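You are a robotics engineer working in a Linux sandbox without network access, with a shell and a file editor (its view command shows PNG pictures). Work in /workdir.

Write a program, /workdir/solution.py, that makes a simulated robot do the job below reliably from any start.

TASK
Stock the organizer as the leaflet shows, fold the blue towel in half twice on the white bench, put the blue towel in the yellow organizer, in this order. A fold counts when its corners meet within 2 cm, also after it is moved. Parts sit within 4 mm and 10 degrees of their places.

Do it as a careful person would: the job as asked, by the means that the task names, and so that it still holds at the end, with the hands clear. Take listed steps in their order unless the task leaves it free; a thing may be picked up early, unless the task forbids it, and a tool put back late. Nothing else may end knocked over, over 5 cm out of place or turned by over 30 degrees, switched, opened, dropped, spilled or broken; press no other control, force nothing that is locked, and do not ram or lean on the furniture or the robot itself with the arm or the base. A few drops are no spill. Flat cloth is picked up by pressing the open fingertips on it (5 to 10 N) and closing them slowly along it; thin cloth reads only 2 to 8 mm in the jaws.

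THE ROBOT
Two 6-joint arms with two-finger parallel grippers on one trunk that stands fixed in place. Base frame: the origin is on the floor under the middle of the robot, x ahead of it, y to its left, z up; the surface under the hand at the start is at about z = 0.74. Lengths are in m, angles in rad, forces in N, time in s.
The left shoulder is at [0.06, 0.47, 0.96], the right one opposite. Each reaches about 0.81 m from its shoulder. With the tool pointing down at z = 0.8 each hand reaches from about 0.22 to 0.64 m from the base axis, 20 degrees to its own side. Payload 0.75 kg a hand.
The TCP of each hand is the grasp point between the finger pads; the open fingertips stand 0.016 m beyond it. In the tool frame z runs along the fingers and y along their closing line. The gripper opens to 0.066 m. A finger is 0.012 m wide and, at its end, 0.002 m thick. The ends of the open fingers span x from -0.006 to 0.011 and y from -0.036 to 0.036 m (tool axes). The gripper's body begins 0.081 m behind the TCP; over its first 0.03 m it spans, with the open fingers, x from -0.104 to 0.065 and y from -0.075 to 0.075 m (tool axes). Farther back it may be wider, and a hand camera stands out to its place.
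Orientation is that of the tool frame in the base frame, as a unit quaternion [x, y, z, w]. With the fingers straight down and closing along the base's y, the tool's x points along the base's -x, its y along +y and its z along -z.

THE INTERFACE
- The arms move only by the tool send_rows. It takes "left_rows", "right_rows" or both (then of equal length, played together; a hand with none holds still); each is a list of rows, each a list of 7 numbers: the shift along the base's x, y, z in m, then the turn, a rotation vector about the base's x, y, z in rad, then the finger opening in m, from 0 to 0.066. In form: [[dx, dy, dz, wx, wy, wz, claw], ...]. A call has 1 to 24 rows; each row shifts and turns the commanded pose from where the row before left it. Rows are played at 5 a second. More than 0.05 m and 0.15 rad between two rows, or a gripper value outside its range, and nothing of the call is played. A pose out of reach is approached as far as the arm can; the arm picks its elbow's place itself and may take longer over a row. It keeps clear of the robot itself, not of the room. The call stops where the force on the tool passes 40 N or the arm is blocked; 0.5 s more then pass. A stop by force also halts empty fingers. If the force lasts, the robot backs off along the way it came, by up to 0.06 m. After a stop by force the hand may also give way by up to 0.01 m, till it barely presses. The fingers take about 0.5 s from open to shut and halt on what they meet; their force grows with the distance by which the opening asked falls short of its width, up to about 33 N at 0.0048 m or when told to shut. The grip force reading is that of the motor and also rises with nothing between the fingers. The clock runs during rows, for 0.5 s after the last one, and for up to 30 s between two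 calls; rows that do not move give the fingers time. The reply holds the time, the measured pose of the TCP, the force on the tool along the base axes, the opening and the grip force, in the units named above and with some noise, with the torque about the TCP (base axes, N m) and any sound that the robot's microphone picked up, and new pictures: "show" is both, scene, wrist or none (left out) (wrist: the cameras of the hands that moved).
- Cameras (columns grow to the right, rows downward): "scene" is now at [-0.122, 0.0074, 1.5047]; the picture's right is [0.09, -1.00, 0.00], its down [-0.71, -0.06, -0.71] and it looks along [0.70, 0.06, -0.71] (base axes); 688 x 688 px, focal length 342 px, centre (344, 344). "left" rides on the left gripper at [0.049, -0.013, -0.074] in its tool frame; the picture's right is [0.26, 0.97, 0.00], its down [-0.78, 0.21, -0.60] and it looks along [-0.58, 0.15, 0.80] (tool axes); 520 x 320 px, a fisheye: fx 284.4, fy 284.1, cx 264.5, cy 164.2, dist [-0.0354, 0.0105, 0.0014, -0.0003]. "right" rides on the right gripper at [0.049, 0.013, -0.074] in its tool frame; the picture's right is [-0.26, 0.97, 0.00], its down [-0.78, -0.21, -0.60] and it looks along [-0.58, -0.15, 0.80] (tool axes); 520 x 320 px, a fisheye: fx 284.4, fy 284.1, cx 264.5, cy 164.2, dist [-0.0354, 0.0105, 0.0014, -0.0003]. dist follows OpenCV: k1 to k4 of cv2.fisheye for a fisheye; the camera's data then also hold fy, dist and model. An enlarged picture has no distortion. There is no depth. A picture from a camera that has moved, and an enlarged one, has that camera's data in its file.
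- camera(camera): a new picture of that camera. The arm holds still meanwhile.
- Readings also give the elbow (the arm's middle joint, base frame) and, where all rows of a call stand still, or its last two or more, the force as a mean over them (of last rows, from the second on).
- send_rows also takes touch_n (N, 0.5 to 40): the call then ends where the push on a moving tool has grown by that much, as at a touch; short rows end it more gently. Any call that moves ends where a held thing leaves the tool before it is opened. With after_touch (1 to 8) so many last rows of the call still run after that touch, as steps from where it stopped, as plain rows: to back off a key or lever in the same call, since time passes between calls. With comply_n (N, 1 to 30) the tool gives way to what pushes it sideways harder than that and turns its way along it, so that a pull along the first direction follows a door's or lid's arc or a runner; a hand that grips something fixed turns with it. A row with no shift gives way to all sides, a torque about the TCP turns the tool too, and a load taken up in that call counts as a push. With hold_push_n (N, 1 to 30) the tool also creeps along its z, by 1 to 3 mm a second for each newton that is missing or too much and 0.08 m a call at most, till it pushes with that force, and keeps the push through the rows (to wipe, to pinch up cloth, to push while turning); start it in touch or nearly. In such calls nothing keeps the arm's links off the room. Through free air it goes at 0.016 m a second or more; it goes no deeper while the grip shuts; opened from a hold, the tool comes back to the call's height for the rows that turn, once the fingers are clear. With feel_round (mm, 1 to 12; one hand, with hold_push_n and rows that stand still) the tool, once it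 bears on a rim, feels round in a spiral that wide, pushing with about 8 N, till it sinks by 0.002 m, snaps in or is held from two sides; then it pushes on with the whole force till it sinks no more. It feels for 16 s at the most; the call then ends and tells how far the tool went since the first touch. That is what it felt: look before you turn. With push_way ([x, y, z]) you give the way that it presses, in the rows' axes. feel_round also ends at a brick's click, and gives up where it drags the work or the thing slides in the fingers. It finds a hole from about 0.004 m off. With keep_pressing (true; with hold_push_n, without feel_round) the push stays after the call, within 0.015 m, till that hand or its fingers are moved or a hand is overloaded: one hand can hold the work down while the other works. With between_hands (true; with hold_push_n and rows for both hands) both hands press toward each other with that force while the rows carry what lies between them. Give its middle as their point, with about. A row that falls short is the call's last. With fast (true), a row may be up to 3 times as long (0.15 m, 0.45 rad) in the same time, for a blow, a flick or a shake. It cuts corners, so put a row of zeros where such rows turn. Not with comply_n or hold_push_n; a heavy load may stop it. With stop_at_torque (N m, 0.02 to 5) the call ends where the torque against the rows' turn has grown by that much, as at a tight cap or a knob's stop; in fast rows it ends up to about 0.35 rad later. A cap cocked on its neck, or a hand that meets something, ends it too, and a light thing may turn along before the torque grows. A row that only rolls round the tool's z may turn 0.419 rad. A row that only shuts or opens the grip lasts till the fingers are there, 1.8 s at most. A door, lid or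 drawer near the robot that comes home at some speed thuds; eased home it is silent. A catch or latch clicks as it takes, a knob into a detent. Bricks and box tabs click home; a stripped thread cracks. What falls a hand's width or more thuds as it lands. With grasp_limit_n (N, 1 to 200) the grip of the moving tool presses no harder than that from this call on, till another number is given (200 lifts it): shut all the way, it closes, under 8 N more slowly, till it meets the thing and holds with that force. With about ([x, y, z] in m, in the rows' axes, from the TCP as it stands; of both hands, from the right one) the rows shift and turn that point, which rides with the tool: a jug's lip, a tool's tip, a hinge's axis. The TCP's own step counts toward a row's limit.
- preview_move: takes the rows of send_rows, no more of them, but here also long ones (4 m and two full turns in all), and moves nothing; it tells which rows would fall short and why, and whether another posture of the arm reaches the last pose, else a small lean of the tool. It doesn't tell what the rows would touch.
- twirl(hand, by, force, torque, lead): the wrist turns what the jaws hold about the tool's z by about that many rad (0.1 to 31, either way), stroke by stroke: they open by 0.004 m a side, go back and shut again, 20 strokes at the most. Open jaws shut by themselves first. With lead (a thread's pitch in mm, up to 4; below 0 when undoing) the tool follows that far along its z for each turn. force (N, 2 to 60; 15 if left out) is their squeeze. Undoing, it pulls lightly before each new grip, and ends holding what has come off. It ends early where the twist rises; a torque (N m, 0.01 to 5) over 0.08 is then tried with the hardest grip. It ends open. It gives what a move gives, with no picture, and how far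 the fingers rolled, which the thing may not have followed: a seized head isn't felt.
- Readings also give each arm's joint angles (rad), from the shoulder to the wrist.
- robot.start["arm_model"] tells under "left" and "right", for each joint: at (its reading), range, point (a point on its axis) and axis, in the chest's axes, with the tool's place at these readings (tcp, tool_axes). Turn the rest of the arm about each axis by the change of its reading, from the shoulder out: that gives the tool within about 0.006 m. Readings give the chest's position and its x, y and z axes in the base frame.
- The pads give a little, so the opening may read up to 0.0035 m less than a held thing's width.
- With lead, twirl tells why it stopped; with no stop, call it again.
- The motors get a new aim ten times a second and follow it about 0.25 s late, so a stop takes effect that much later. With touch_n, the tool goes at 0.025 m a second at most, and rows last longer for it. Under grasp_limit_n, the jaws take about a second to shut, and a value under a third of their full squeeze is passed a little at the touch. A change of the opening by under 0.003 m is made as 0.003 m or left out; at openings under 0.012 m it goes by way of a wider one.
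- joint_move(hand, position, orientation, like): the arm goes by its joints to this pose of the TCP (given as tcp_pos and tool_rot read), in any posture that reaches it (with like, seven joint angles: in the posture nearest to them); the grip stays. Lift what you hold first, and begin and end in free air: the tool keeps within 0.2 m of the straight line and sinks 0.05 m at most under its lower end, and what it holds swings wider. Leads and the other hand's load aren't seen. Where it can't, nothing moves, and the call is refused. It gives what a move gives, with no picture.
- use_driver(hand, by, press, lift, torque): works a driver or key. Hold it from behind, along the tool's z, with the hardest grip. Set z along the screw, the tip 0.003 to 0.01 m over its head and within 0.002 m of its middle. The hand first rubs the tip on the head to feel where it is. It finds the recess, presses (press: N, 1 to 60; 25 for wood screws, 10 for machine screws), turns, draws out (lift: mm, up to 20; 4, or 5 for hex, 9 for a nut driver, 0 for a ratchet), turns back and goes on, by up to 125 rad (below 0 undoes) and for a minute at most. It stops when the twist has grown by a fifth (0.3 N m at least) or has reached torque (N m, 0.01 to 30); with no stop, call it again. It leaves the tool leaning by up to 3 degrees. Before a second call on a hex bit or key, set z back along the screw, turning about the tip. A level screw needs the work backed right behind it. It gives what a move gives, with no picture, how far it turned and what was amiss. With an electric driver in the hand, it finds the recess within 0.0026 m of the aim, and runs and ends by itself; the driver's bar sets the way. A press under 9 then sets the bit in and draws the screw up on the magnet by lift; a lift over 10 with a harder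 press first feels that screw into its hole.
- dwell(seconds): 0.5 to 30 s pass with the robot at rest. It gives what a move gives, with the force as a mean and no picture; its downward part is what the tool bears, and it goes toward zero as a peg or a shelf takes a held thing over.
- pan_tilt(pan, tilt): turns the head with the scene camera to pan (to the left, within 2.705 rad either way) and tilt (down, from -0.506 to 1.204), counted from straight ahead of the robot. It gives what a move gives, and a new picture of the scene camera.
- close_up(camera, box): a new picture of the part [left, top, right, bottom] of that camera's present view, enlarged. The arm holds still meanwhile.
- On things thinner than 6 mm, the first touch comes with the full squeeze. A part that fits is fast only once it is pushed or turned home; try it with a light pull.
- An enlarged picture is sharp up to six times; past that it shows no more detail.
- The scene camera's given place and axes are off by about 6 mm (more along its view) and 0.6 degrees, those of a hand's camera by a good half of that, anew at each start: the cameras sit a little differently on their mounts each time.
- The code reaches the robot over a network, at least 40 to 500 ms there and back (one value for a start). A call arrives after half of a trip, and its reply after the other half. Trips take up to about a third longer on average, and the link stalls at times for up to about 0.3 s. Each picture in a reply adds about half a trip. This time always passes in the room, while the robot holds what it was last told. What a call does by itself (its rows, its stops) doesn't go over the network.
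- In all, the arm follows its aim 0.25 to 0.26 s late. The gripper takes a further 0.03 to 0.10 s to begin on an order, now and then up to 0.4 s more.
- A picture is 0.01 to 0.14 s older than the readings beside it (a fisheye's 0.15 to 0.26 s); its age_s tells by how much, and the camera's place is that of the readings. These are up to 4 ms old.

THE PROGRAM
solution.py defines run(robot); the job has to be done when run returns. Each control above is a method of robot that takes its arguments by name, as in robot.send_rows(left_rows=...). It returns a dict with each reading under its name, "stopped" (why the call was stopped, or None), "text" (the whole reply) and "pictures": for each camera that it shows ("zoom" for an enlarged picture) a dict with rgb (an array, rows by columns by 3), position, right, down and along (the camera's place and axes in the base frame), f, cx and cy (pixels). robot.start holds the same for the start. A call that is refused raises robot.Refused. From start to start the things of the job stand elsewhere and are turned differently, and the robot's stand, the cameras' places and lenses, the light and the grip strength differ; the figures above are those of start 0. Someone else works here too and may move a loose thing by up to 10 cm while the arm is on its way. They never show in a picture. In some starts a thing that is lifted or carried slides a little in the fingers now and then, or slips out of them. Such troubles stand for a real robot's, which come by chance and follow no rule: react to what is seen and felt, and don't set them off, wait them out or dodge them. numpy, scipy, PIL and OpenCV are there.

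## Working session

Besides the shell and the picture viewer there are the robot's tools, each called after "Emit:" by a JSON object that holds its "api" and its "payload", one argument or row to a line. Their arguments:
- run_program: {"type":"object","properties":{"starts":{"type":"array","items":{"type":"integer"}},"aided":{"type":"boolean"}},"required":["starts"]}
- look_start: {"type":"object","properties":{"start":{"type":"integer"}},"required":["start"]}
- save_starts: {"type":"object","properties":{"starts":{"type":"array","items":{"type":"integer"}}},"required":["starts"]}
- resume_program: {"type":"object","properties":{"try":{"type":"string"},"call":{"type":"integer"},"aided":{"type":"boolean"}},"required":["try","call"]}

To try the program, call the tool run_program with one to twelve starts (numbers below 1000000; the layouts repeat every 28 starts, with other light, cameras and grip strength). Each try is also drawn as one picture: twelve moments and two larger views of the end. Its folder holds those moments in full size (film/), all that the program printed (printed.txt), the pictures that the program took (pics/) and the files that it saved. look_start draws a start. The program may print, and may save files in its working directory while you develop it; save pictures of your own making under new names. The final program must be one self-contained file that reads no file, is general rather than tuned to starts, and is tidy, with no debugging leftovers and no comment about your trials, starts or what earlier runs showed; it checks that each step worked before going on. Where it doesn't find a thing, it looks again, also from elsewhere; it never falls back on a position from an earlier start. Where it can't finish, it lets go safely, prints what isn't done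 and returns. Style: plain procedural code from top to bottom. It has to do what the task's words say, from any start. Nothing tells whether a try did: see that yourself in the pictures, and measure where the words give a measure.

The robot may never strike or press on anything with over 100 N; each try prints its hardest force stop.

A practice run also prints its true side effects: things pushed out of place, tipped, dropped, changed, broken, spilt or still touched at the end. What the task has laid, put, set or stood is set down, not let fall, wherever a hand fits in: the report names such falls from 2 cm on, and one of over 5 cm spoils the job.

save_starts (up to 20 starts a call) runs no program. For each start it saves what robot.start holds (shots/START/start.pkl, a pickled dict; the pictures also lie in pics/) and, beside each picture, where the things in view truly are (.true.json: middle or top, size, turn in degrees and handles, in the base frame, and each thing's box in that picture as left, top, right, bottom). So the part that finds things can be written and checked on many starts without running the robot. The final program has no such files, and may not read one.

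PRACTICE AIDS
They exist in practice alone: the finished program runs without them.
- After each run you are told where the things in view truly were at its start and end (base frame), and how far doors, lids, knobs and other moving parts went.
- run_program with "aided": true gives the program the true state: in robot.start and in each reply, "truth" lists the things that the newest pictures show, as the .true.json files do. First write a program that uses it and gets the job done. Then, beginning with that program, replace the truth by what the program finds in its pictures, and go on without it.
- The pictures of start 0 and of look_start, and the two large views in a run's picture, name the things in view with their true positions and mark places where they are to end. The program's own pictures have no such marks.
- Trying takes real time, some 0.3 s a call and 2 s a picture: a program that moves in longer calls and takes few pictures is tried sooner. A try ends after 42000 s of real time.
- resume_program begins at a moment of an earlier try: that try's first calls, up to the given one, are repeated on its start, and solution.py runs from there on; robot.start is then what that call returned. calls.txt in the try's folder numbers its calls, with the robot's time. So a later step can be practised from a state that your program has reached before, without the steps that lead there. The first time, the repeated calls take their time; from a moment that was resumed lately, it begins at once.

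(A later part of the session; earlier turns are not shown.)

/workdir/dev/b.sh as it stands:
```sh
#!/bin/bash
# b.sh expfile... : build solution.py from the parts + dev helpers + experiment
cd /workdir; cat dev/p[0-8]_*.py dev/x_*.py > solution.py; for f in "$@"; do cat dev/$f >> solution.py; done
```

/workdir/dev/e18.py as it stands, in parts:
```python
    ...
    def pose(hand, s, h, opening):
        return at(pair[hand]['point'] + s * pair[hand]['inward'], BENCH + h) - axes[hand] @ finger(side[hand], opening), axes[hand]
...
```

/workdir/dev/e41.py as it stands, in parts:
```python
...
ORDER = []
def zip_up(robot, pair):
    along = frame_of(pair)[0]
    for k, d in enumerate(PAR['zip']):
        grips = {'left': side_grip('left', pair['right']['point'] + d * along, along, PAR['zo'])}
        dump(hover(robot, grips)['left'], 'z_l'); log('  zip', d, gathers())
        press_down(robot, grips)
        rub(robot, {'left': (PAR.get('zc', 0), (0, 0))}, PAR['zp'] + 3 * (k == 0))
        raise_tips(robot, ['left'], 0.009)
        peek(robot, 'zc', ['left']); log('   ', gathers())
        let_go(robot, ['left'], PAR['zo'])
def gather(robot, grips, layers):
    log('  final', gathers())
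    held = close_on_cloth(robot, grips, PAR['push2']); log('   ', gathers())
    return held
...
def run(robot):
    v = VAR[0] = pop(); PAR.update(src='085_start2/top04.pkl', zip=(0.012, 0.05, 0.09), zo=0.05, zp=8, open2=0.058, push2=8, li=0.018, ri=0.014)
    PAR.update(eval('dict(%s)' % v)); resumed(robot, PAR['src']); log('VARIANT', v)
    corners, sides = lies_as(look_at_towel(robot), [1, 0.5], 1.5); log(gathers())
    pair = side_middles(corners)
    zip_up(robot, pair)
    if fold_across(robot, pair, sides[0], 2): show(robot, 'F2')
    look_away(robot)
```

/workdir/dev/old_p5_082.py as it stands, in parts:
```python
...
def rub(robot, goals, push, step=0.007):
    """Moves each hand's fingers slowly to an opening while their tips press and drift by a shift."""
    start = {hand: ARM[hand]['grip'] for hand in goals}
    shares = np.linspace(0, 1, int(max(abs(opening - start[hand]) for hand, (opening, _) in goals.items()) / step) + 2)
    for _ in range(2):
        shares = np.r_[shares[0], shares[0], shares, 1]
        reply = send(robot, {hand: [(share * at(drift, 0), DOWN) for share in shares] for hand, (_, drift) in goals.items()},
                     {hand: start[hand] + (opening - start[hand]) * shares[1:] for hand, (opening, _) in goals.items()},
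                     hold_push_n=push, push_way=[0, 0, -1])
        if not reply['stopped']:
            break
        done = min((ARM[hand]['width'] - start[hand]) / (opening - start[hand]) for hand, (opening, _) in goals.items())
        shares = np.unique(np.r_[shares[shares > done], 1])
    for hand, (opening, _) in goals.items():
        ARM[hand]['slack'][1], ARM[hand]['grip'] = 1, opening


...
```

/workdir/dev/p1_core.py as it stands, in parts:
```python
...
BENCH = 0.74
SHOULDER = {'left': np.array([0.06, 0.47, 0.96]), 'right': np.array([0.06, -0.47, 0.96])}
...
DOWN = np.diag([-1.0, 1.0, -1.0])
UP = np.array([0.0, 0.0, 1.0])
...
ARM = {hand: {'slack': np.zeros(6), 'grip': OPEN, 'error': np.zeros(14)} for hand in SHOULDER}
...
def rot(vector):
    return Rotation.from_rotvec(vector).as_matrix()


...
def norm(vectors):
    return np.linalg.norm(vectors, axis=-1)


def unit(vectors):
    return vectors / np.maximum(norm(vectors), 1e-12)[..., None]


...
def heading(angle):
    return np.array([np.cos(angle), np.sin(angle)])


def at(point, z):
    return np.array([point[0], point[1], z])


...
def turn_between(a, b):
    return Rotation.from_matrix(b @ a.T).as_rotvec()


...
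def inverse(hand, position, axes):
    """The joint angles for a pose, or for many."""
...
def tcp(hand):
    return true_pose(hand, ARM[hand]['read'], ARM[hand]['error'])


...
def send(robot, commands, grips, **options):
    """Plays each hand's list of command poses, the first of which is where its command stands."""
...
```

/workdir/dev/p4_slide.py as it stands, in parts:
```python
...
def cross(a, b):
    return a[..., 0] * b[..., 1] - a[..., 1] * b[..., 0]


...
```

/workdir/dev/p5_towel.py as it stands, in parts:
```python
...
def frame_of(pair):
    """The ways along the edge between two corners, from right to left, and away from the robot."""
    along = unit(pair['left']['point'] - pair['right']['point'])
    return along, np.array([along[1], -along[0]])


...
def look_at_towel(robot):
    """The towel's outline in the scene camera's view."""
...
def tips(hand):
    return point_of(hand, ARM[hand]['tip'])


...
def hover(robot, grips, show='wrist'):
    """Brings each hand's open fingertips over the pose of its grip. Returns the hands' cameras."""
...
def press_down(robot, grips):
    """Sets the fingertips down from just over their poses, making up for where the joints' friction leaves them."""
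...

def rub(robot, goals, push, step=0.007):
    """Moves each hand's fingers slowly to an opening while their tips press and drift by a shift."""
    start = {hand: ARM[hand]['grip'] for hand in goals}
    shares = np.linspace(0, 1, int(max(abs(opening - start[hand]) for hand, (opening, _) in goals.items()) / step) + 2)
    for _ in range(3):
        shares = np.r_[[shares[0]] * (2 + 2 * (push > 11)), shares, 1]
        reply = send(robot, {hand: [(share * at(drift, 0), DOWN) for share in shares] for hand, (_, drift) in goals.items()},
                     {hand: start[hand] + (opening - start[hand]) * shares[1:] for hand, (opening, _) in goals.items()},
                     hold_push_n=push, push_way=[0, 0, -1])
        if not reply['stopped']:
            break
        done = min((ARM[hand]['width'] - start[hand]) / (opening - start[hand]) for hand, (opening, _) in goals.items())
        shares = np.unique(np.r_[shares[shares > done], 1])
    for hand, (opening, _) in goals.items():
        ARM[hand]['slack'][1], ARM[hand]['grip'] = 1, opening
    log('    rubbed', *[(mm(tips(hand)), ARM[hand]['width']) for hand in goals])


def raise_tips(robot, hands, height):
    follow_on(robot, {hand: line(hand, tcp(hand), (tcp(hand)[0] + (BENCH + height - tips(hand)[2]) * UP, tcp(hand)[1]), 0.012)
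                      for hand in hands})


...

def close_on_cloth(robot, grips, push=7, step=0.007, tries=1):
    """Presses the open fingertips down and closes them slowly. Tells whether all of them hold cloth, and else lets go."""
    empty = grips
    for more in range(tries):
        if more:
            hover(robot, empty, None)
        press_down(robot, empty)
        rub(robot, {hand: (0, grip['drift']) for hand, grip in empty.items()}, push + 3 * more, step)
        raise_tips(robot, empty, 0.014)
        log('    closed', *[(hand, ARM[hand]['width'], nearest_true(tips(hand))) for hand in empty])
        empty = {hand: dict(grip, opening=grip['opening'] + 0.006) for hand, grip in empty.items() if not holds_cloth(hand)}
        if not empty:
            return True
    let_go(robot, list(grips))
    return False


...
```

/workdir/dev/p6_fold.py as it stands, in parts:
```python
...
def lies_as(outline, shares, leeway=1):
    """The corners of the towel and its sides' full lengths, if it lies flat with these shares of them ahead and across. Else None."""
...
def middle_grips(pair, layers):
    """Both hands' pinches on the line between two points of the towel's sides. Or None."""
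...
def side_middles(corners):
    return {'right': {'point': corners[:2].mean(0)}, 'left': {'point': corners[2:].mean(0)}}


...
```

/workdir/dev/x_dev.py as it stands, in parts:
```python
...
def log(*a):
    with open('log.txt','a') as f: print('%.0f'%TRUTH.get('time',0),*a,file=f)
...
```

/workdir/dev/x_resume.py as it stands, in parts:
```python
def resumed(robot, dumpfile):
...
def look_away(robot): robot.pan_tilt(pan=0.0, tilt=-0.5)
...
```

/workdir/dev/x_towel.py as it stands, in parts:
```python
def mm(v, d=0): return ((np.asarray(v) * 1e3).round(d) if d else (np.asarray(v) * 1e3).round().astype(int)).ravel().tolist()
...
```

```bash
cd /workdir; r=$(ls runs | tail -1); cut -c1-190 runs/$r/log.txt; python3 dev/mm.py ${r%_*} 3 520 2:z_l 2:zc_l 2:side_l 2:pinched_l 2:hang_s
```

```text
190 VARIANT 
190    fit [1, 0.5] ([164, 294, 166, 297], [1, 2, 6, 3], [1], [239, -3])
190 low 294 top 293 near[-2,1,1] far[-3,4,1]
196   zip 0.012 low 294 top 293 near[-2,1,1] far[-3,4,1]
198     down ([1, -2, -2], [-9, -9, 2])
207     rubbed ([388, 10, 740], 0.0036)
209    zc [237, 138, 742, 530, 150, 742, 532, 147, 741, 239, 139, 741] [0.0034] 1-2[-2,3,1] 0-3[-2,-1,1]
209     low 293 top 293 near[-2,-1,1] far[-2,3,1]
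216   SLOW 6.2 time: 215.6 | left_tcp_pos: [0.3888, 0.0056, 0.7572] | left_tool_rot: [0.713, 0.701, 0.019, 0.023] | left_wrist_force: [4.9, -7.5, 0.2] | left_mean force: [5.39, -7.35, -0.46]
219   zip 0.05 low 296 top 294 near[-1,-2,1] far[-3,3,1]
222     down ([1, -2, -3], [-7, -5, -3])
230     rubbed ([388, 49, 741], 0.0043)
232    zc [242, 115, 742, 524, 125, 742, 527, 123, 742, 243, 116, 741] [0.0041] 2-1[3,-2,0] 0-3[-1,-1,1]
232     low 284 top 282 near[-1,-1,1] far[-3,2,0]
237   zip 0.09 low 295 top 294 near[-3,-1,1] far[-4,3,0]
240     down ([2, -1, -2], [-11, -4, -2])
248     rubbed ([391, 90, 741], 0.0048)
251    zc [258, 137, 743, 511, 121, 742, 515, 119, 741, 259, 137, 741] [0.0036] 1-2[-4,2,1] 0-3[-1,0,2]
251     low 256 top 253 near[-1,0,2] far[-4,2,1]
258    side edge left [-22] [386, 147]
258    side edge right [17] [386, -13]
258   final low 290 top 287 near[-1,0,2] far[-4,2,1]
261     down ([1, -3, -1], [-9, -7, 7]) ([3, 3, 1], [11, -4, -2])
270     rubbed ([387, 124, 742], 0.0025) ([394, 7, 744], 0.0048)
272     closed ('left', 0.0025, 'c1[117,-14,-3]') ('right', 0.0029, 'c1[110,108,-1]')
272     low 255 top 247 near[-1,-1,1] far[-9,5,2]
272    middle 2 [-2, -21, 6] [4, 16, 4] [0.16, 0.72] [123] [160]
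274    pinched [253, 115, 742, 500, 110, 743, 509, 105, 741, 254, 116, 741] [0.0025, 0.0029] 1-2[-9,5,2] 0-3[-1,-1,1]
276     span [130] [133] 0.0025
276    hang [352, 144, 786, 421, 99, 783, 412, 80, 763, 388, 132, 765] [] 1-2[9,19,20] 3-2[-24,52,2] 0-3[-36,12,21] 1-3[33,-33,18]
282    gap [183, 177, 712, 256, 127, 741, 239, 98, 755, 205, 166, 692] [] 2-1[-17,-29,14] 0-3[-22,11,20]
284    landed [285, 169, 742, 313, 135, 741, 287, 115, 741, 276, 164, 741] [] 0-1[-28,34,1] 2-1[-26,-20,0] 3-1[-37,29,0] 0-2[-2,54,1] 3-2[-11,49,0] 0-3[9,5,1]
292 TOP 0 F2 0.29 [279, 168, 742, 310, 135, 741, 285, 116, 741, 272, 164, 741]
292 F2 MAX 52 0-1[-31,33,1] 2-1[-25,-19,0] 3-1[-38,29,0] 0-2[-6,52,1] 3-2[-13,48,0] 0-3[7,4,1] (array([0.3674, 0.0783]), 0.20192450284957886, 0.166038379073143, np.float64(1.6950837745372112
```

View /workdir/view/a.png

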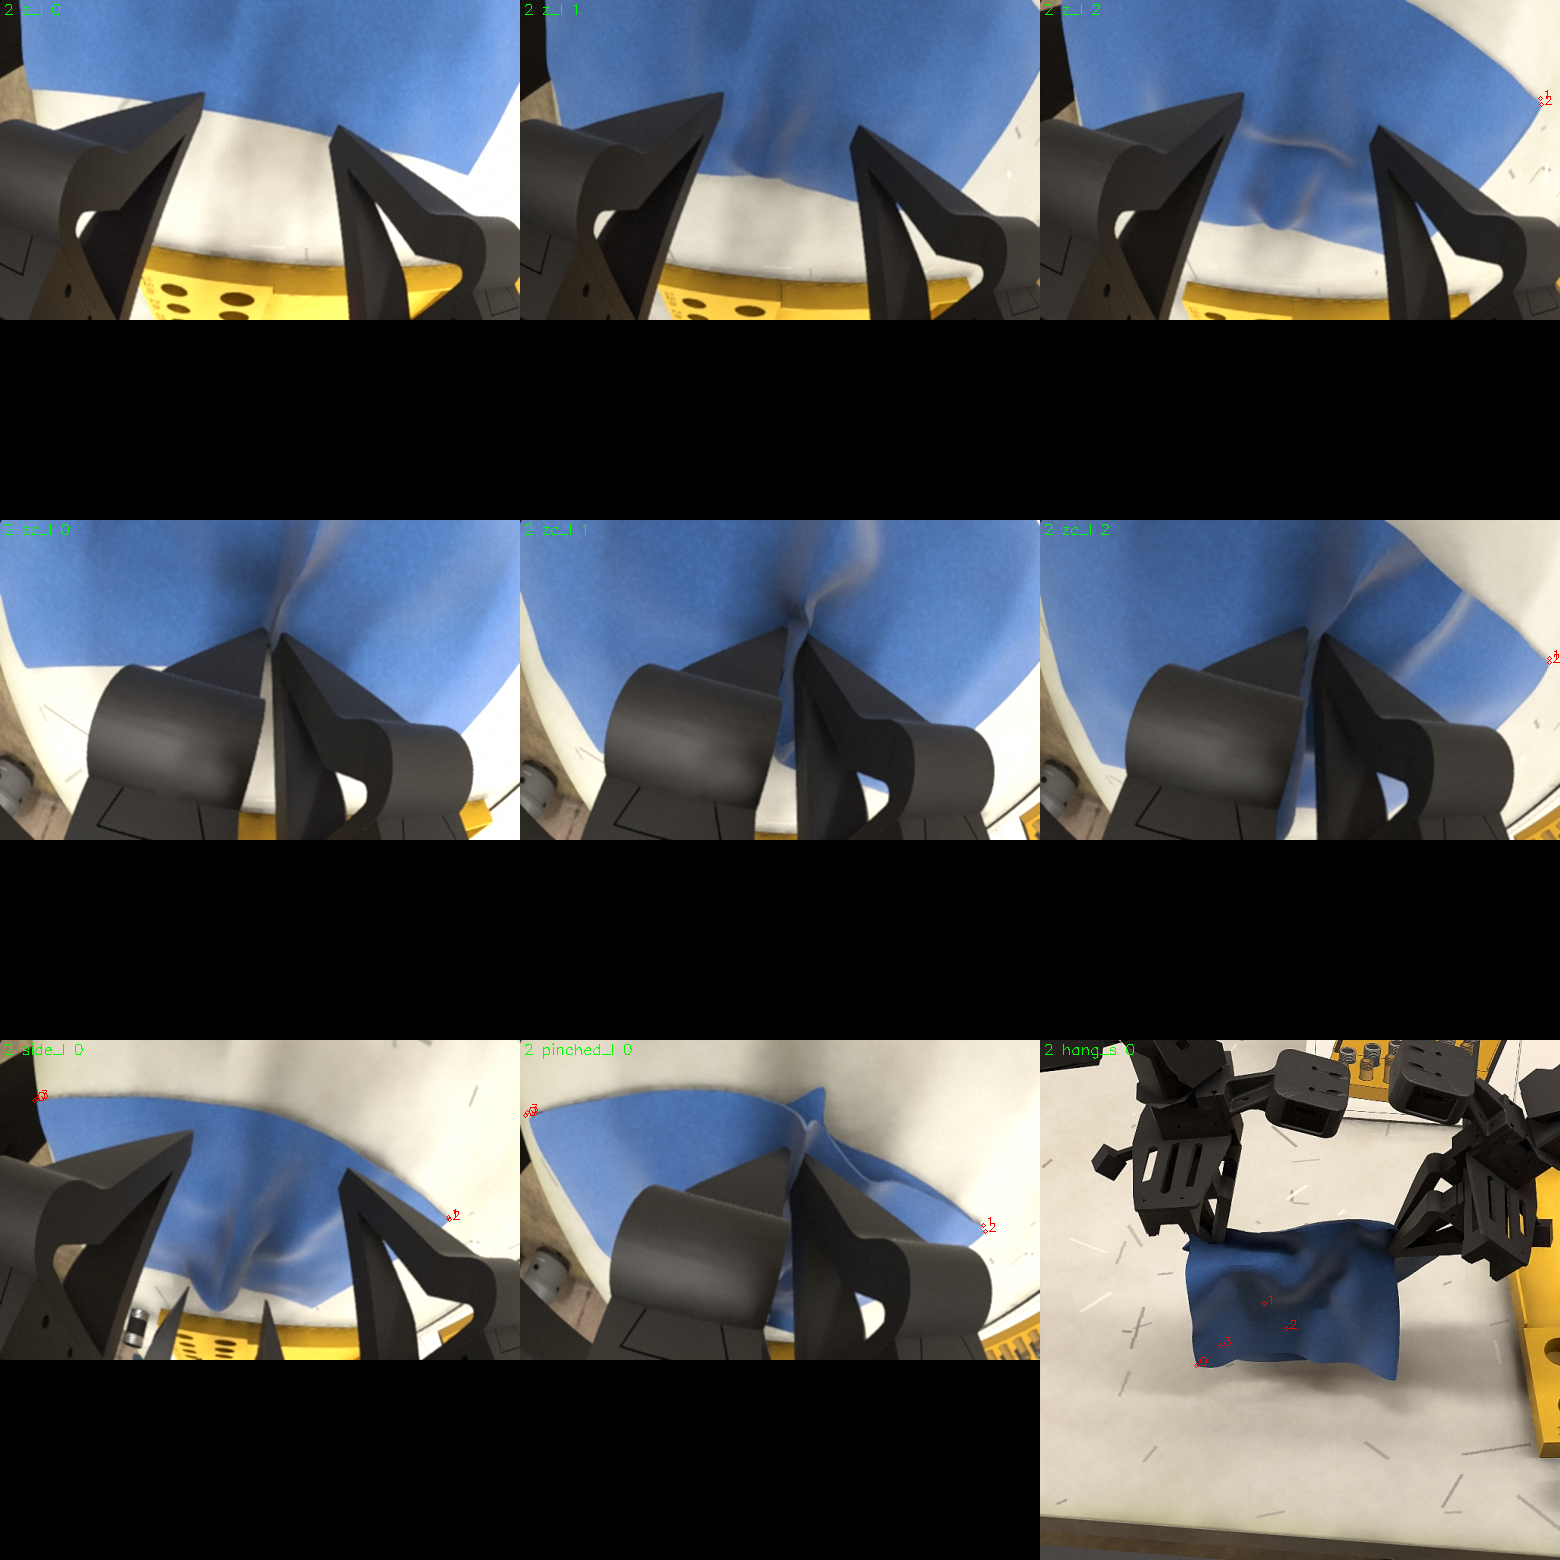

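```bash
cd /workdir
sed -n '/^def forward/,/^def tcp/p' dev/p1_core.py | head -90
cat > dev/e42.py <<'E'

def probe(robot, grips, pushes):
    shut = {h: dict(g, opening=0) for h, g in grips.items()}
    for push in pushes:
        hover(robot, shut, None); press_down(robot, shut)
        before = {h: inverse(h, *ARM[h]['read']) for h in shut}; pose = {h: tcp(h) for h in shut}; t0 = {h: tips(h) for h in shut}
        r = send(robot, {h: [(0 * UP, DOWN)] * 8 for h in shut}, {h: [0] * 7 for h in shut}, hold_push_n=push, push_way=[0, 0, -1])
        for h in shut:
            out = unit(at((tcp(h)[0] - SHOULDER[h])[:2], 0)); F = np.array([out, np.cross(UP, out), UP])
            log('PROBE', h, push, 'r %.2f' % norm((tcp(h)[0] - SHOULDER[h])[:2]), 'tips', mm(F @ (tips(h) - t0[h])), 'turn', mm(F @ turn_between(pose[h][1], tcp(h)[1])), 'dq', mm(inverse(h, *ARM[h]['read']) - before[h]), ARM[h]['force'], r[h + '_moment'], r['stopped'])
            ARM[h]['slack'][1] = 1
        raise_tips(robot, shut, 0.03)
def run(robot):
    resumed(robot, '085_start2/top04.pkl'); PAR.update(open2=0.05, open1=0.05)
    for x, y in ((0.39, 0.3), (0.55, 0.25)):
        pair = {'left': {'point': np.array([x, y])}, 'right': {'point': np.array([x, y - 0.3])}}
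        probe(robot, middle_grips(pair, 1), (13,))
    corners, sides = lies_as(look_at_towel(robot), [1, 0.5], 1.5)
    probe(robot, middle_grips(side_middles(corners), 2), (7, 13, 19))
    look_away(robot)
E
dev/b.sh e42.py
```

```text
def forward(hand, q):
    upper = rot_z(q[0]) @ rot_y(q[1])
    fore = upper @ rot_y(q[2])
    axes = fore @ rot_z(q[3]) @ rot_y(q[4]) @ rot_z(q[5])
    return SHOULDER[hand] + upper @ [0.0595, 0, 0.3] + FOREARM * fore[:, 2] + HAND * axes[:, 2], axes


def inverse(hand, position, axes):
    """The joint angles for a pose, or for many."""
    wrist = position - HAND * axes[..., 2] - SHOULDER[hand]
    fold = np.arccos(np.clip((norm(wrist) ** 2 - UPPER_ARM ** 2 - FOREARM ** 2) / (2 * UPPER_ARM * FOREARM), -1, 1))
    waist = np.arctan2(wrist[..., 1], wrist[..., 0])
    pitch = (np.arctan2(norm(wrist[..., :2]), wrist[..., 2]) + fold
             - np.arctan2(FOREARM * np.sin(fold), UPPER_ARM + FOREARM * np.cos(fold)))
    rest = np.swapaxes(rot_z(waist) @ rot_y(pitch), -1, -2) @ axes
    return np.stack([waist, pitch - fold - BEND, fold + BEND, np.arctan2(rest[..., 1, 2], rest[..., 0, 2]),
                     np.arccos(np.clip(rest[..., 2, 2], -1, 1)), np.arctan2(rest[..., 2, 1], -rest[..., 2, 0])], -1)


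def reaches(hand, position, axes, reach=REACH):
    span = norm(position - HAND * axes[..., 2] - SHOULDER[hand])
    q = np.abs(inverse(hand, position, axes))
    return (0.16 < span) & (span < reach) & (q[..., 3] < 1.6) & (0.25 < q[..., 4]) & (q[..., 4] < 2.08) & (q[..., 5] < 2.9)


def joint_error(q, error):
    """How far the joints truly are from their readings: an offset each, and a sag under the arm's weight."""
    upper, fore, hand = np.sin([q[1] + BEND, q[1] + q[2], q[1] + q[2] + q[4]])
    sag = error[12:14] * [(upper + 0.7 * fore + 0.15 * hand) / 1.5 - 0.8, fore + 0.2 * hand - 1]
    return error[:6] + [0, sag[0], sag[1], 0, 0, 0]


def true_pose(hand, read, error):
    q = inverse(hand, *read)
    return forward(hand, q + joint_error(q, error))


def read_joints(hand, pose):
    """The joint readings at which the tool truly has this pose."""
    q, error = inverse(hand, *pose), ARM[hand]['error']
    return q - joint_error(q - joint_error(q, error), error)


def lead(q, slack):
    """How far the command has to run ahead of the joints, slack being the way (-1 to 1) they last went."""
    out = UPPER_ARM * np.sin(q[1] + BEND) + FOREARM * np.sin(q[1] + q[2]) + HAND * np.sin(q[1] + q[2] + q[4])
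    band = np.array([0.002, np.interp(out, [0.3, 0.4, 0.55], [0.013, 0.016, 0.02]), 0.007, 0.002, 0.002, 0.001])
    return slack * band + [0, np.interp(out, [0.35, 0.55], [0, -0.016]), 0, 0, 0, 0]


def tcp(hand):
```

Emit:
{"api": "resume_program", "payload": {
  "try": "085_start2",
  "call": 94,
  "aided": true
}}

```text
start 2: the program ran to its end; ended at 234 s after 29 calls; force stops 1, the hardest at 40 N; side effects: none; picture: runs/088_start2/film.png
truly, at the start (base frame, m): yellow organizer middle [0.496, -0.048, 0.755], turned -92.0 degrees; brass pipe nipple middle [0.428, -0.571, 0.759], turned -101.0 degrees; brass pipe nipple middle [0.574, -0.489, 0.765], turned -70.0 degrees; brass pipe nipple middle [0.501, -0.33, 0.772], turned 42.0 degrees; brass pipe nipple middle [0.412, -0.303, 0.778], turned -93.0 degrees; brass pipe nipple middle [0.498, -0.497, 0.784], turned -75.0 degrees; brass pipe nipple middle [0.469, -0.414, 0.791], turned -71.0 degrees; black pipe nipple middle [0.575, -0.31, 0.759], turned -9.0 degrees; black pipe nipple middle [0.295, -0.163, 0.765], turned -162.0 degrees; black pipe nipple middle [0.402, -0.382, 0.772], turned 151.0 degrees; black pipe nipple middle [0.494, -0.55, 0.778], turned 115.0 degrees; black pipe nipple middle [0.408, -0.444, 0.784], turned 148.0 degrees; black pipe nipple middle [0.682, -0.489, 0.791], turned -122.0 degrees; blue towel middle [0.528, 0.185, 0.757], its own corners [[0.49, 0.174, 0.741], [0.49, 0.097, 0.776], [0.531, 0.08, 0.779], [0.66, 0.287, 0.741]], 37% lying open; white bench top [0.595, 0.015, 0.74], turned -90.0 degrees; yellow organizer top [0.551, -0.05, 0.744], turned -92.0 degrees
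truly, at the end (base frame, m): yellow organizer middle [0.504, -0.237, 0.755], turned -84.0 degrees; brass pipe nipple middle [0.574, -0.489, 0.765], turned -70.0 degrees; brass pipe nipple middle [0.505, -0.376, 0.772], turned 28.0 degrees; brass pipe nipple middle [0.423, -0.384, 0.778], turned -96.0 degrees; brass pipe nipple middle [0.469, -0.414, 0.791], turned -71.0 degrees; black pipe nipple middle [0.295, -0.163, 0.765], turned -162.0 degrees; black pipe nipple middle [0.4, -0.39, 0.772], turned 144.0 degrees; blue towel middle [0.404, 0.088, 0.742], its own corners [[0.256, 0.159, 0.743], [0.546, 0.174, 0.742], [0.549, 0.17, 0.741], [0.259, 0.158, 0.741]], 51% lying open; white bench top [0.595, 0.015, 0.74], turned -90.0 degrees; leaflet middle [0.797, -0.116, 0.873], turned -91.0 degrees
```

```bash
cd /workdir; r=$(ls runs | tail -1); cut -c1-190 runs/$r/log.txt
```

```text
197     down ([-1, 1, -3], [-4, -4, -3]) ([3, 3, 0], [13, -9, 3])
199 PROBE left 13 r 0.38 tips [0, 0, 0] turn [0, -2, 0] dq [1, 0, 1, -1, -3, 1] [ 2.5 -1.8 16.5] [0.46, 0.43, 0.05] None
199 PROBE right 13 r 0.60 tips [6, 0, 0] turn [-1, -22, -2] dq [1, 7, -10, 1, -20, 0] [-6.5 -9.5 15.5] [-0.5, 0.28, -0.03] None
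206     down ([-1, 2, -4], [4, 9, -1]) ([2, 2, -1], [4, -6, 5])
208 PROBE left 13 r 0.54 tips [0, 0, 0] turn [2, -1, 3] dq [0, 2, -2, 2, 0, -4] [-23.2   9.2  17.6] [0.2, 0.25, 0.14] None
208 PROBE right 13 r 0.66 tips [4, 0, 0] turn [5, -15, -1] dq [-1, 14, -21, 14, 0, -11] [-13.2 -10.8  17.1] [0.01, 0.46, 0.4] None
209    fit [1, 0.5] ([163, 290, 166, 300], [1, 3, 7, 3], [4], [244, -2])
215     down ([2, -2, -1], [-6, -3, -2]) ([2, 0, 1], [12, -3, -2])
217 PROBE left 7 r 0.47 tips [3, 1, 0] turn [2, -10, 4] dq [1, 3, -6, 1, -8, -3] [-6.6  5.1 11.9] [0.33, 0.31, -0.08] None
217 PROBE right 7 r 0.59 tips [2, 0, 0] turn [1, -9, -2] dq [0, 6, -6, 16, -3, -16] [-6.5 -6.9 11. ] [0.0, 0.35, 0.25] None
221     down ([2, -2, -1], [-7, -10, 5]) ([4, 4, 1], [6, -6, -10])
224 PROBE left 13 r 0.47 tips [4, 0, -1] turn [0, -14, 2] dq [0, 3, -3, -3, -14, 2] [-8.7  9.4 15.5] [0.1, 0.02, 0.03] None
224 PROBE right 13 r 0.60 tips [4, -1, 0] turn [1, -20, -4] dq [-1, 7, -4, 41, -10, -40] [-10.4 -11.5  16.9] [0.02, 0.34, 0.27] None
228     down ([3, -2, -1], [-15, -3, -1]) ([2, 3, 1], [13, -6, 3])
230 PROBE left 19 r 0.47 tips [7, 1, 0] turn [2, -24, 3] dq [0, 6, -7, -3, -22, 2] [-13.2  10.7  23.7] [0.47, 0.41, -0.04] None
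230 PROBE right 19 r 0.60 tips [9, -1, 0] turn [4, -32, -6] dq [0, 20, -25, 53, -9, -50] [-10.5 -10.6  22.3] [0.01, 0.38, 0.33] None
```

```bash
cd /workdir
python3 - <<'E'
s=open('dev/p5_towel.py').read()
s=s.replace('''def rub(robot''','''def bear_down(robot, grips, push):
    """Builds up the push under the fingertips and makes up for how the soft arms bend under it, so that both fingers bear alike."""
    for ahead in (push, 0, 0, 0):
        commands, off = {}, 0
        for hand, grip in grips.items():
            (position, axes), outward = tcp(hand), at(unit((tcp(hand)[0] - SHOULDER[hand])[:2]), 0)
            shift = 0.6 * at(grip['pose'][0] - position, 0) - 0.0003 * ahead * outward
            turn = turn_between(axes, grip['pose'][1]) + 0.0012 * ahead * np.cross(UP, outward)
            commands[hand] = [(share * shift, rot(share * turn) @ DOWN) for share in (0, 0.3, 0.6, 1, 1, 1)]
            off = max(off, abs(axes[2, 1] - grip['pose'][1][2, 1]))
        log('    bear', *[(mm(tcp(hand)[0] - grip['pose'][0]), mm(tcp(hand)[1][2, 1] - grip['pose'][1][2, 1]), ARM[hand]['force']) for hand, grip in grips.items()])
        if not ahead and off < 0.004:
            break
        send(robot, commands, {hand: [ARM[hand]['grip']] * 5 for hand in grips}, hold_push_n=push, push_way=[0, 0, -1])


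def rub(robot''',1)
s=s.replace("shares = np.r_[[shares[0]] * (2 + 2 * (push > 11)), shares, 1]","shares = np.r_[shares[0], shares[0], shares, 1]")
s=s.replace('''        press_down(robot, empty)
''','''        press_down(robot, empty)
        if level:
            bear_down(robot, empty, push + 3 * more)
''').replace("def close_on_cloth(robot, grips, push=7, step=0.007, tries=1):","def close_on_cloth(robot, grips, push=7, step=0.007, tries=1, level=False):")
open('dev/p5_towel.py','w').write(s)
s=open('dev/e41.py').read()
s=s.replace("close_on_cloth(robot, grips, PAR['push2'])","close_on_cloth(robot, grips, PAR['push2'], level=True)").replace("zip=(0.012, 0.05, 0.09)","zip=()")
open('dev/e41.py','w').write(s)
E
echo '["open2=0.05,push2=17,li=0.022,ri=0.016"]' > dev/queue.json; dev/b.sh e41.py
```

```text
(no output)
```

Emit:
{"api": "resume_program", "payload": {
  "try": "085_start2",
  "call": 94,
  "aided": true
}}

```text
start 2: the program ran to its end; ended at 239 s after 29 calls; force stops 0; side effects: none; picture: runs/089_start2/film.png
truly, at the start (base frame, m): yellow organizer middle [0.496, -0.048, 0.755], turned -92.0 degrees; brass pipe nipple middle [0.428, -0.571, 0.759], turned -101.0 degrees; brass pipe nipple middle [0.574, -0.489, 0.765], turned -70.0 degrees; brass pipe nipple middle [0.501, -0.33, 0.772], turned 42.0 degrees; brass pipe nipple middle [0.412, -0.303, 0.778], turned -93.0 degrees; brass pipe nipple middle [0.498, -0.497, 0.784], turned -75.0 degrees; brass pipe nipple middle [0.469, -0.414, 0.791], turned -71.0 degrees; black pipe nipple middle [0.575, -0.31, 0.759], turned -9.0 degrees; black pipe nipple middle [0.295, -0.163, 0.765], turned -162.0 degrees; black pipe nipple middle [0.402, -0.382, 0.772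], turned 151.0 degrees; black pipe nipple middle [0.494, -0.55, 0.778], turned 115.0 degrees; black pipe nipple middle [0.408, -0.444, 0.784], turned 148.0 degrees; black pipe nipple middle [0.682, -0.489, 0.791], turned -122.0 degrees; blue towel middle [0.528, 0.185, 0.757], its own corners [[0.49, 0.174, 0.741], [0.49, 0.097, 0.776], [0.531, 0.08, 0.779], [0.66, 0.287, 0.741]], 37% lying open; white bench top [0.595, 0.015, 0.74], turned -90.0 degrees; yellow organizer top [0.551, -0.05, 0.744], turned -92.0 degrees
truly, at the end (base frame, m): yellow organizer middle [0.504, -0.237, 0.755], turned -84.0 degrees; brass pipe nipple middle [0.574, -0.489, 0.765], turned -70.0 degrees; brass pipe nipple middle [0.505, -0.376, 0.772], turned 28.0 degrees; brass pipe nipple middle [0.423, -0.384, 0.778], turned -96.0 degrees; brass pipe nipple middle [0.498, -0.497, 0.784], turned -75.0 degrees; brass pipe nipple middle [0.469, -0.414, 0.791], turned -71.0 degrees; black pipe nipple middle [0.583, -0.37, 0.759], turned -18.0 degrees; black pipe nipple middle [0.295, -0.163, 0.765], turned -162.0 degrees; black pipe nipple middle [0.4, -0.39, 0.772], turned 144.0 degrees; black pipe nipple middle [0.494, -0.55, 0.778], turned 115.0 degrees; black pipe nipple middle [0.408, -0.444, 0.784], turned 148.0 degrees; black pipe nipple middle [0.682, -0.489, 0.791], turned -122.0 degrees; blue towel middle [0.36, 0.099, 0.744], its own corners [[0.293, 0.18, 0.742], [0.319, 0.189, 0.741], [0.303, 0.184, 0.741], [0.295, 0.181, 0.741]], 26% lying open; white bench top [0.595, 0.015, 0.74], turned -90.0 degrees; yellow organizer top [0.558, -0.231, 0.744], turned -84.0 degrees
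```

```bash
cd /workdir; r=$(ls runs | tail -1); cut -c1-190 runs/$r/log.txt
```

```text
190 VARIANT open2=0.05,push2=17,li=0.022,ri=0.016
190    fit [1, 0.5] ([164, 294, 166, 297], [1, 2, 6, 3], [1], [239, -3])
190 low 294 top 293 near[-2,1,1] far[-3,4,1]
196    side edge left [0] [386, 169]
196    side edge right [0] [386, 4]
196   final low 294 top 293 near[-2,1,1] far[-3,4,1]
198     down ([3, -3, -1], [-8, -9, 2]) ([4, 2, 1], [10, -5, -3])
198     bear ([3, -3, -1], [9], array([-9.4,  9.9,  9. ])) ([4, 2, 1], [-5], array([ -8.7, -10.7,  12.3]))
200     bear ([4, -5, -1], [14], array([-7.9,  8.7, 20.9])) ([5, 3, 1], [-2], array([-11. , -12.5,  18.9]))
202     bear ([4, -5, -2], [9], array([-4.2,  4.4, 20. ])) ([5, 4, 1], [-5], array([-1.7, -5.1, 19.5]))
203     bear ([4, -5, -2], [9], array([-2.7,  2.8, 20.6])) ([4, 4, 1], [-4], array([-5.3, -5.7, 19.5]))
208   STOP row 6 (right hand): the held thing left the tool; the commanded pose is [2.0, -1.5, 3.0] [-0.8, -1.8, 1.7]
215     rubbed ([395, 136, 741], 0.0062) ([397, 37, 744], 0.0052)
216     closed ('left', 0.0049, 'c1[116,38,1]') ('right', 0.0042, 'c3[-129,127,-3]')
216     low 249 top 243 near[-2,0,2] far[-8,3,1]
216    middle 2 [5, -28, 2] [8, 30, 4] [0.16, 0.72] [107] [165]
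218    pinched [263, 160, 743, 508, 178, 743, 514, 175, 742, 265, 160, 741] [0.0029, 0.0042] 1-2[-6,3,1] 0-3[-2,0,2]
220     span [131] [132] 0.0029
220    hang [371, 173, 766, 412, 179, 772, 384, 178, 767, 379, 172, 762] [] 1-0[41,6,6] 2-0[13,5,1] 1-2[28,1,5] 0-3[-8,1,4] 1-3[33,7,10] 2-3[5,6,5]
226    gap [200, 177, 698, 230, 179, 699, 217, 180, 698, 207, 176, 694] [] 1-0[30,2,1] 2-0[17,3,0] 1-2[13,-1,1] 0-3[-7,1,4] 1-3[23,3,5] 2-3[10,4,4]
228    landed [284, 182, 743, 309, 187, 741, 293, 181, 741, 285, 181, 742] [] 0-1[-25,-5,2] 2-1[-16,-6,0] 3-1[-24,-6,1] 0-2[-9,1,2] 3-2[-8,0,1] 0-3[-1,1,1]
236 TOP 0 F2 0.26 [286, 179, 742, 312, 188, 741, 296, 183, 741, 288, 180, 741]
236 F2 MAX 27 0-1[-26,-9,1] 2-1[-16,-5,0] 3-1[-24,-8,0] 0-2[-10,-4,1] 3-2[-8,-3,0] 0-3[-2,-1,1] (array([0.3588, 0.0942]), 0.1755550652742386, 0.15947382152080536, np.float64(1.46873240907231
```

```bash
cd /workdir; cat > dev/e43.py <<'E'

def run(robot):
    resumed(robot, '085_start2/top04.pkl'); PAR.update(open2=0.05, open1=0.05)
    corners, sides = lies_as(look_at_towel(robot), [1, 0.5], 1.5)
    grips = middle_grips(side_middles(corners), 2)
    hover(robot, grips, None); press_down(robot, grips)
    def step(a, **o):
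        cmd = {h: [(0 * UP, rot(s * a * at(heading(grips[h]['yaw']), 0)) @ DOWN) for s in (0, 0.5, 1, 1, 1)] for h in ARM}
        r = send(robot, cmd, {h: [0.05] * 4 for h in ARM}, hold_push_n=15, push_way=[0, 0, -1], **o)
        log('%4d' % (1e3 * a), *['| roll %3d z %.1f xy %s M %.2f Fz %.0f' % (1e3 * (tcp(h)[1][2, 1] - grips[h]['pose'][1][2, 1]), 1e3 * (tips(h)[2] - BENCH), mm((tcp(h)[0] - grips[h]['pose'][0])[:2]), np.array(r[h + '_moment']) @ at(heading(grips[h]['yaw']), 0), ARM[h]['force'][2]) for h in ARM], r['stopped'], o)
    for a in [0, 0] + [-0.02] * 4 + [0.02] * 8 + [-0.02] * 7: step(a)
    for c in (1, 1, 1):
        try: step(0, comply_n=c)
        except robot.Refused as e: log(e); break
    raise_tips(robot, ARM, 0.03)
    look_away(robot)
E
dev/b.sh e43.py
```

```text
(no output)
```

Emit:
{"api": "resume_program", "payload": {
  "try": "085_start2",
  "call": 94,
  "aided": false
}}

```text
start 2: the program crashed; ended at 191 s after 3 calls; force stops 0; side effects: none; picture: runs/090_start2/film.png
truly, at the start (base frame, m): yellow organizer middle [0.496, -0.048, 0.755], turned -92.0 degrees; brass pipe nipple middle [0.428, -0.571, 0.759], turned -101.0 degrees; brass pipe nipple middle [0.574, -0.489, 0.765], turned -70.0 degrees; brass pipe nipple middle [0.501, -0.33, 0.772], turned 42.0 degrees; brass pipe nipple middle [0.412, -0.303, 0.778], turned -93.0 degrees; brass pipe nipple middle [0.498, -0.497, 0.784], turned -75.0 degrees; brass pipe nipple middle [0.469, -0.414, 0.791], turned -71.0 degrees; black pipe nipple middle [0.575, -0.31, 0.759], turned -9.0 degrees; black pipe nipple middle [0.295, -0.163, 0.765], turned -162.0 degrees; black pipe nipple middle [0.402, -0.382, 0.772], turned 151.0 degrees;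 black pipe nipple middle [0.494, -0.55, 0.778], turned 115.0 degrees; black pipe nipple middle [0.408, -0.444, 0.784], turned 148.0 degrees; black pipe nipple middle [0.682, -0.489, 0.791], turned -122.0 degrees; blue towel middle [0.528, 0.185, 0.757], its own corners [[0.49, 0.174, 0.741], [0.49, 0.097, 0.776], [0.531, 0.08, 0.779], [0.66, 0.287, 0.741]], 37% lying open; white bench top [0.595, 0.015, 0.74], turned -90.0 degrees; yellow organizer top [0.551, -0.05, 0.744], turned -92.0 degrees
truly, at the end (base frame, m): yellow organizer middle [0.504, -0.237, 0.755], turned -84.0 degrees; brass pipe nipple middle [0.428, -0.571, 0.759], turned -101.0 degrees; brass pipe nipple middle [0.574, -0.489, 0.765], turned -70.0 degrees; brass pipe nipple middle [0.505, -0.376, 0.772], turned 28.0 degrees; brass pipe nipple middle [0.423, -0.384, 0.778], turned -96.0 degrees; brass pipe nipple middle [0.498, -0.497, 0.784], turned -75.0 degrees; brass pipe nipple middle [0.469, -0.414, 0.791], turned -71.0 degrees; black pipe nipple middle [0.583, -0.37, 0.759], turned -18.0 degrees; black pipe nipple middle [0.295, -0.163, 0.765], turned -162.0 degrees; black pipe nipple middle [0.4, -0.39, 0.772], turned 144.0 degrees; black pipe nipple middle [0.494, -0.55, 0.778], turned 115.0 degrees; black pipe nipple middle [0.408, -0.444, 0.784], turned 148.0 degrees; black pipe nipple middle [0.682, -0.489, 0.791], turned -122.0 degrees; blue towel middle [0.392, 0.09, 0.742], its own corners [[0.243, 0.161, 0.742], [0.536, 0.176, 0.742], [0.539, 0.172, 0.741], [0.245, 0.16, 0.741]], 51% lying open; white bench top [0.595, 0.015, 0.74], turned -90.0 degrees; yellow organizer top [0.558, -0.231, 0.744], turned -84.0 degrees
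Traceback (most recent call last):
  File "solution.py", line 2657, in run
    corners, sides = lies_as(look_at_towel(robot), [1, 0.5], 1.5)
                             ~~~~~~~~~~~~~^^^^^^^
  File "solution.py", line 1602, in look_at_towel
    learn_offset(outline)  #dev
    ~~~~~~~~~~~~^^^^^^^^^
  File "solution.py", line 2629, in learn_offset
    for p in corners():
             ~~~~~~~^^
  File "solution.py", line 2524, in corners
    def corners(): return np.array(TRUTH['blue towel']['own_corners'])
                                   ~~~~~^^^^^^^^^^^^^^
KeyError: 'blue towel'
```

```bash
cd /workdir; r=$(ls runs | tail -1); cut -c1-190 runs/$r/log.txt
```

```text
cut: runs/090_start2/log.txt: No such file or directory
```

Emit:
{"api": "resume_program", "payload": {
  "try": "085_start2",
  "call": 94,
  "aided": true
}}

```text
start 2: the program ran to its end; ended at 238 s after 32 calls; force stops 0; side effects: shop towel is still touched; picture: runs/091_start2/film.png
truly, at the start (base frame, m): yellow organizer middle [0.496, -0.048, 0.755], turned -92.0 degrees; brass pipe nipple middle [0.428, -0.571, 0.759], turned -101.0 degrees; brass pipe nipple middle [0.574, -0.489, 0.765], turned -70.0 degrees; brass pipe nipple middle [0.501, -0.33, 0.772], turned 42.0 degrees; brass pipe nipple middle [0.412, -0.303, 0.778], turned -93.0 degrees; brass pipe nipple middle [0.498, -0.497, 0.784], turned -75.0 degrees; brass pipe nipple middle [0.469, -0.414, 0.791], turned -71.0 degrees; black pipe nipple middle [0.575, -0.31, 0.759], turned -9.0 degrees; black pipe nipple middle [0.295, -0.163, 0.765], turned -162.0 degrees; black pipe nipple middle [0.402, -0.382, 0.772], turned 151.0 degrees; black pipe nipple middle [0.494, -0.55, 0.778],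 turned 115.0 degrees; black pipe nipple middle [0.408, -0.444, 0.784], turned 148.0 degrees; black pipe nipple middle [0.682, -0.489, 0.791], turned -122.0 degrees; blue towel middle [0.528, 0.185, 0.757], its own corners [[0.49, 0.174, 0.741], [0.49, 0.097, 0.776], [0.531, 0.08, 0.779], [0.66, 0.287, 0.741]], 37% lying open; white bench top [0.595, 0.015, 0.74], turned -90.0 degrees; yellow organizer top [0.551, -0.05, 0.744], turned -92.0 degrees
truly, at the end (base frame, m): blue towel middle [0.398, 0.086, 0.743], its own corners [[0.248, 0.155, 0.743], [0.541, 0.172, 0.742], [0.543, 0.169, 0.741], [0.251, 0.154, 0.741]], 51% lying open; white bench top [0.595, 0.015, 0.74], turned -90.0 degrees; leaflet middle [0.797, -0.116, 0.873], turned -91.0 degrees
```

```bash
cd /workdir; r=$(ls runs | tail -1); cut -c1-190 runs/$r/log.txt
```

```text
190    fit [1, 0.5] ([164, 294, 166, 297], [1, 2, 6, 3], [1], [239, -3])
197     down ([4, -4, -1], [-12, -10, -2]) ([3, 3, 1], [8, -5, 0])
200    0 | roll  22 z 1.5 xy [7, -8] M -0.78 Fz 20 | roll -10 z 3.8 xy [6, 7] M 0.58 Fz 14 None {}
201    0 | roll  22 z 1.6 xy [8, -9] M -0.47 Fz 19 | roll  -9 z 3.9 xy [7, 8] M 0.62 Fz 17 None {}
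202  -20 | roll   8 z 1.4 xy [8, -9] M -0.12 Fz 18 | roll -31 z 4.3 xy [9, 11] M 0.80 Fz 16 None {}
204  -20 | roll  -7 z 1.4 xy [9, -9] M 0.21 Fz 18 | roll -52 z 4.6 xy [11, 13] M 0.98 Fz 17 None {}
206  -20 | roll -22 z 1.6 xy [10, -10] M 0.59 Fz 18 | roll -70 z 4.9 xy [11, 14] M 1.03 Fz 18 None {}
207  -20 | roll -35 z 2.1 xy [11, -10] M 0.63 Fz 18 | roll -90 z 5.7 xy [12, 15] M 1.11 Fz 19 None {}
208   20 | roll -25 z 1.8 xy [11, -11] M 0.26 Fz 20 | roll -81 z 5.6 xy [11, 15] M 0.29 Fz 20 None {}
210   20 | roll  -5 z 1.2 xy [13, -13] M -0.16 Fz 19 | roll -61 z 5.0 xy [12, 15] M 0.36 Fz 21 None {}
212   20 | roll  10 z 1.2 xy [13, -13] M -0.85 Fz 20 | roll -43 z 4.7 xy [12, 15] M 0.34 Fz 20 None {}
213   20 | roll  32 z 1.9 xy [13, -12] M -0.54 Fz 18 | roll -22 z 4.0 xy [12, 14] M 0.23 Fz 20 None {}
215   20 | roll  47 z 2.2 xy [12, -12] M -1.03 Fz 19 | roll  -7 z 3.7 xy [12, 14] M 0.21 Fz 20 None {}
216   20 | roll  69 z 3.0 xy [12, -13] M -1.04 Fz 20 | roll   0 z 3.6 xy [13, 14] M -0.14 Fz 21 None {}
218   20 | roll  87 z 3.3 xy [11, -13] M -1.07 Fz 20 | roll   7 z 3.8 xy [13, 14] M -0.50 Fz 20 None {}
219   20 | roll 109 z 3.7 xy [11, -13] M -0.90 Fz 19 | roll  20 z 3.8 xy [13, 14] M -0.58 Fz 21 None {}
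221  -20 | roll 102 z 3.7 xy [11, -12] M -0.36 Fz 17 | roll  14 z 3.6 xy [13, 14] M -0.13 Fz 20 None {}
222  -20 | roll  80 z 3.2 xy [11, -12] M -0.57 Fz 18 | roll   1 z 3.5 xy [14, 15] M 0.30 Fz 20 None {}
224  -20 | roll  58 z 2.6 xy [12, -12] M -0.34 Fz 19 | roll  -5 z 3.6 xy [14, 15] M 0.73 Fz 18 None {}
225  -20 | roll  40 z 2.0 xy [12, -12] M -0.18 Fz 19 | roll -14 z 3.6 xy [15, 16] M 0.98 Fz 20 None {}
227  -20 | roll  20 z 1.5 xy [13, -12] M -0.30 Fz 20 | roll -28 z 3.9 xy [14, 16] M 1.16 Fz 20 None {}
228  -20 | roll   5 z 1.3 xy [13, -12] M 0.00 Fz 19 | roll -53 z 4.9 xy [14, 16] M 1.11 Fz 20 None {}
230  -20 | roll -11 z 1.5 xy [13, -12] M 0.57 Fz 20 | roll -73 z 5.2 xy [14, 17] M 1.10 Fz 21 None {}
231    0 | roll -12 z 1.6 xy [13, -12] M 0.58 Fz 21 | roll -54 z 4.6 xy [13, 15] M 0.30 Fz 21 None {'comply_n': 1}
233    0 | roll  -7 z 1.2 xy [14, -13] M -0.08 Fz 22 | roll -54 z 4.6 xy [13, 15] M 0.29 Fz 21 None {'comply_n': 1}
234    0 | roll  -7 z 1.3 xy [14, -13] M 0.07 Fz 18 | roll -57 z 4.7 xy [13, 16] M 0.27 Fz 21 None {'comply_n': 1}
```

```bash
cd /workdir
python3 - <<'E'
s=open('dev/p5_towel.py').read()
a=s.index('def bear_down'); b=s.index('def rub(')
s=s[:a]+'''def bear_down(robot, grips, push):
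    """Builds up the push under the fingertips and makes up for how the soft arms bend under it, so that both fingers bear alike."""
    for ahead in (push, 0, 0, 0, 0):
        commands, slants = {}, []
        for hand, grip in grips.items():
            (position, axes), outward = tcp(hand), at(unit((tcp(hand)[0] - SHOULDER[hand])[:2]), 0)
            slants.append(axes[2, 1] - grip['pose'][1][2, 1])
            turn = 0.002 * ahead * np.cross(UP, outward) + 1.3 * slants[-1] * np.cross(UP, axes[:, 1])
            commands[hand] = [(-0.0008 * share * ahead * outward, rot(share * turn) @ DOWN) for share in (0, 0.3, 0.6, 1, 1)]
        log('    bear', *[(mm(tcp(hand)[0] - grip['pose'][0]), mm(slant), ARM[hand]['force']) for slant, (hand, grip) in zip(slants, grips.items())])
        if not ahead and np.abs(slants).max() < 0.004:
            break
        send(robot, commands, {hand: [ARM[hand]['grip']] * 4 for hand in grips}, hold_push_n=push, push_way=[0, 0, -1])


'''+s[b:]
open('dev/p5_towel.py','w').write(s)
s=open('dev/e41.py').read()
s=s.replace("    zip_up(robot, pair)\n","    for h in ARM: pair[h]['point'] += PAR.get('d' + h[0], -0.006) * frame_of(pair)[1]\n")
open('dev/e41.py','w').write(s)
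E
python3 - <<'E'
import numpy as np
from scipy.spatial.transform import Rotation as R
y=np.array([0.6,0.8,0.02]);y/=np.linalg.norm(y); print(R.from_rotvec(y[2]*np.cross([0,0,1],y)).apply(y))
E
echo '["open2=0.05,push2=14,li=0.02,ri=0.016"]' > dev/queue.json; dev/b.sh e41.py
```

```text
[6.00000000e-01 8.00000000e-01 5.33077443e-06]
```

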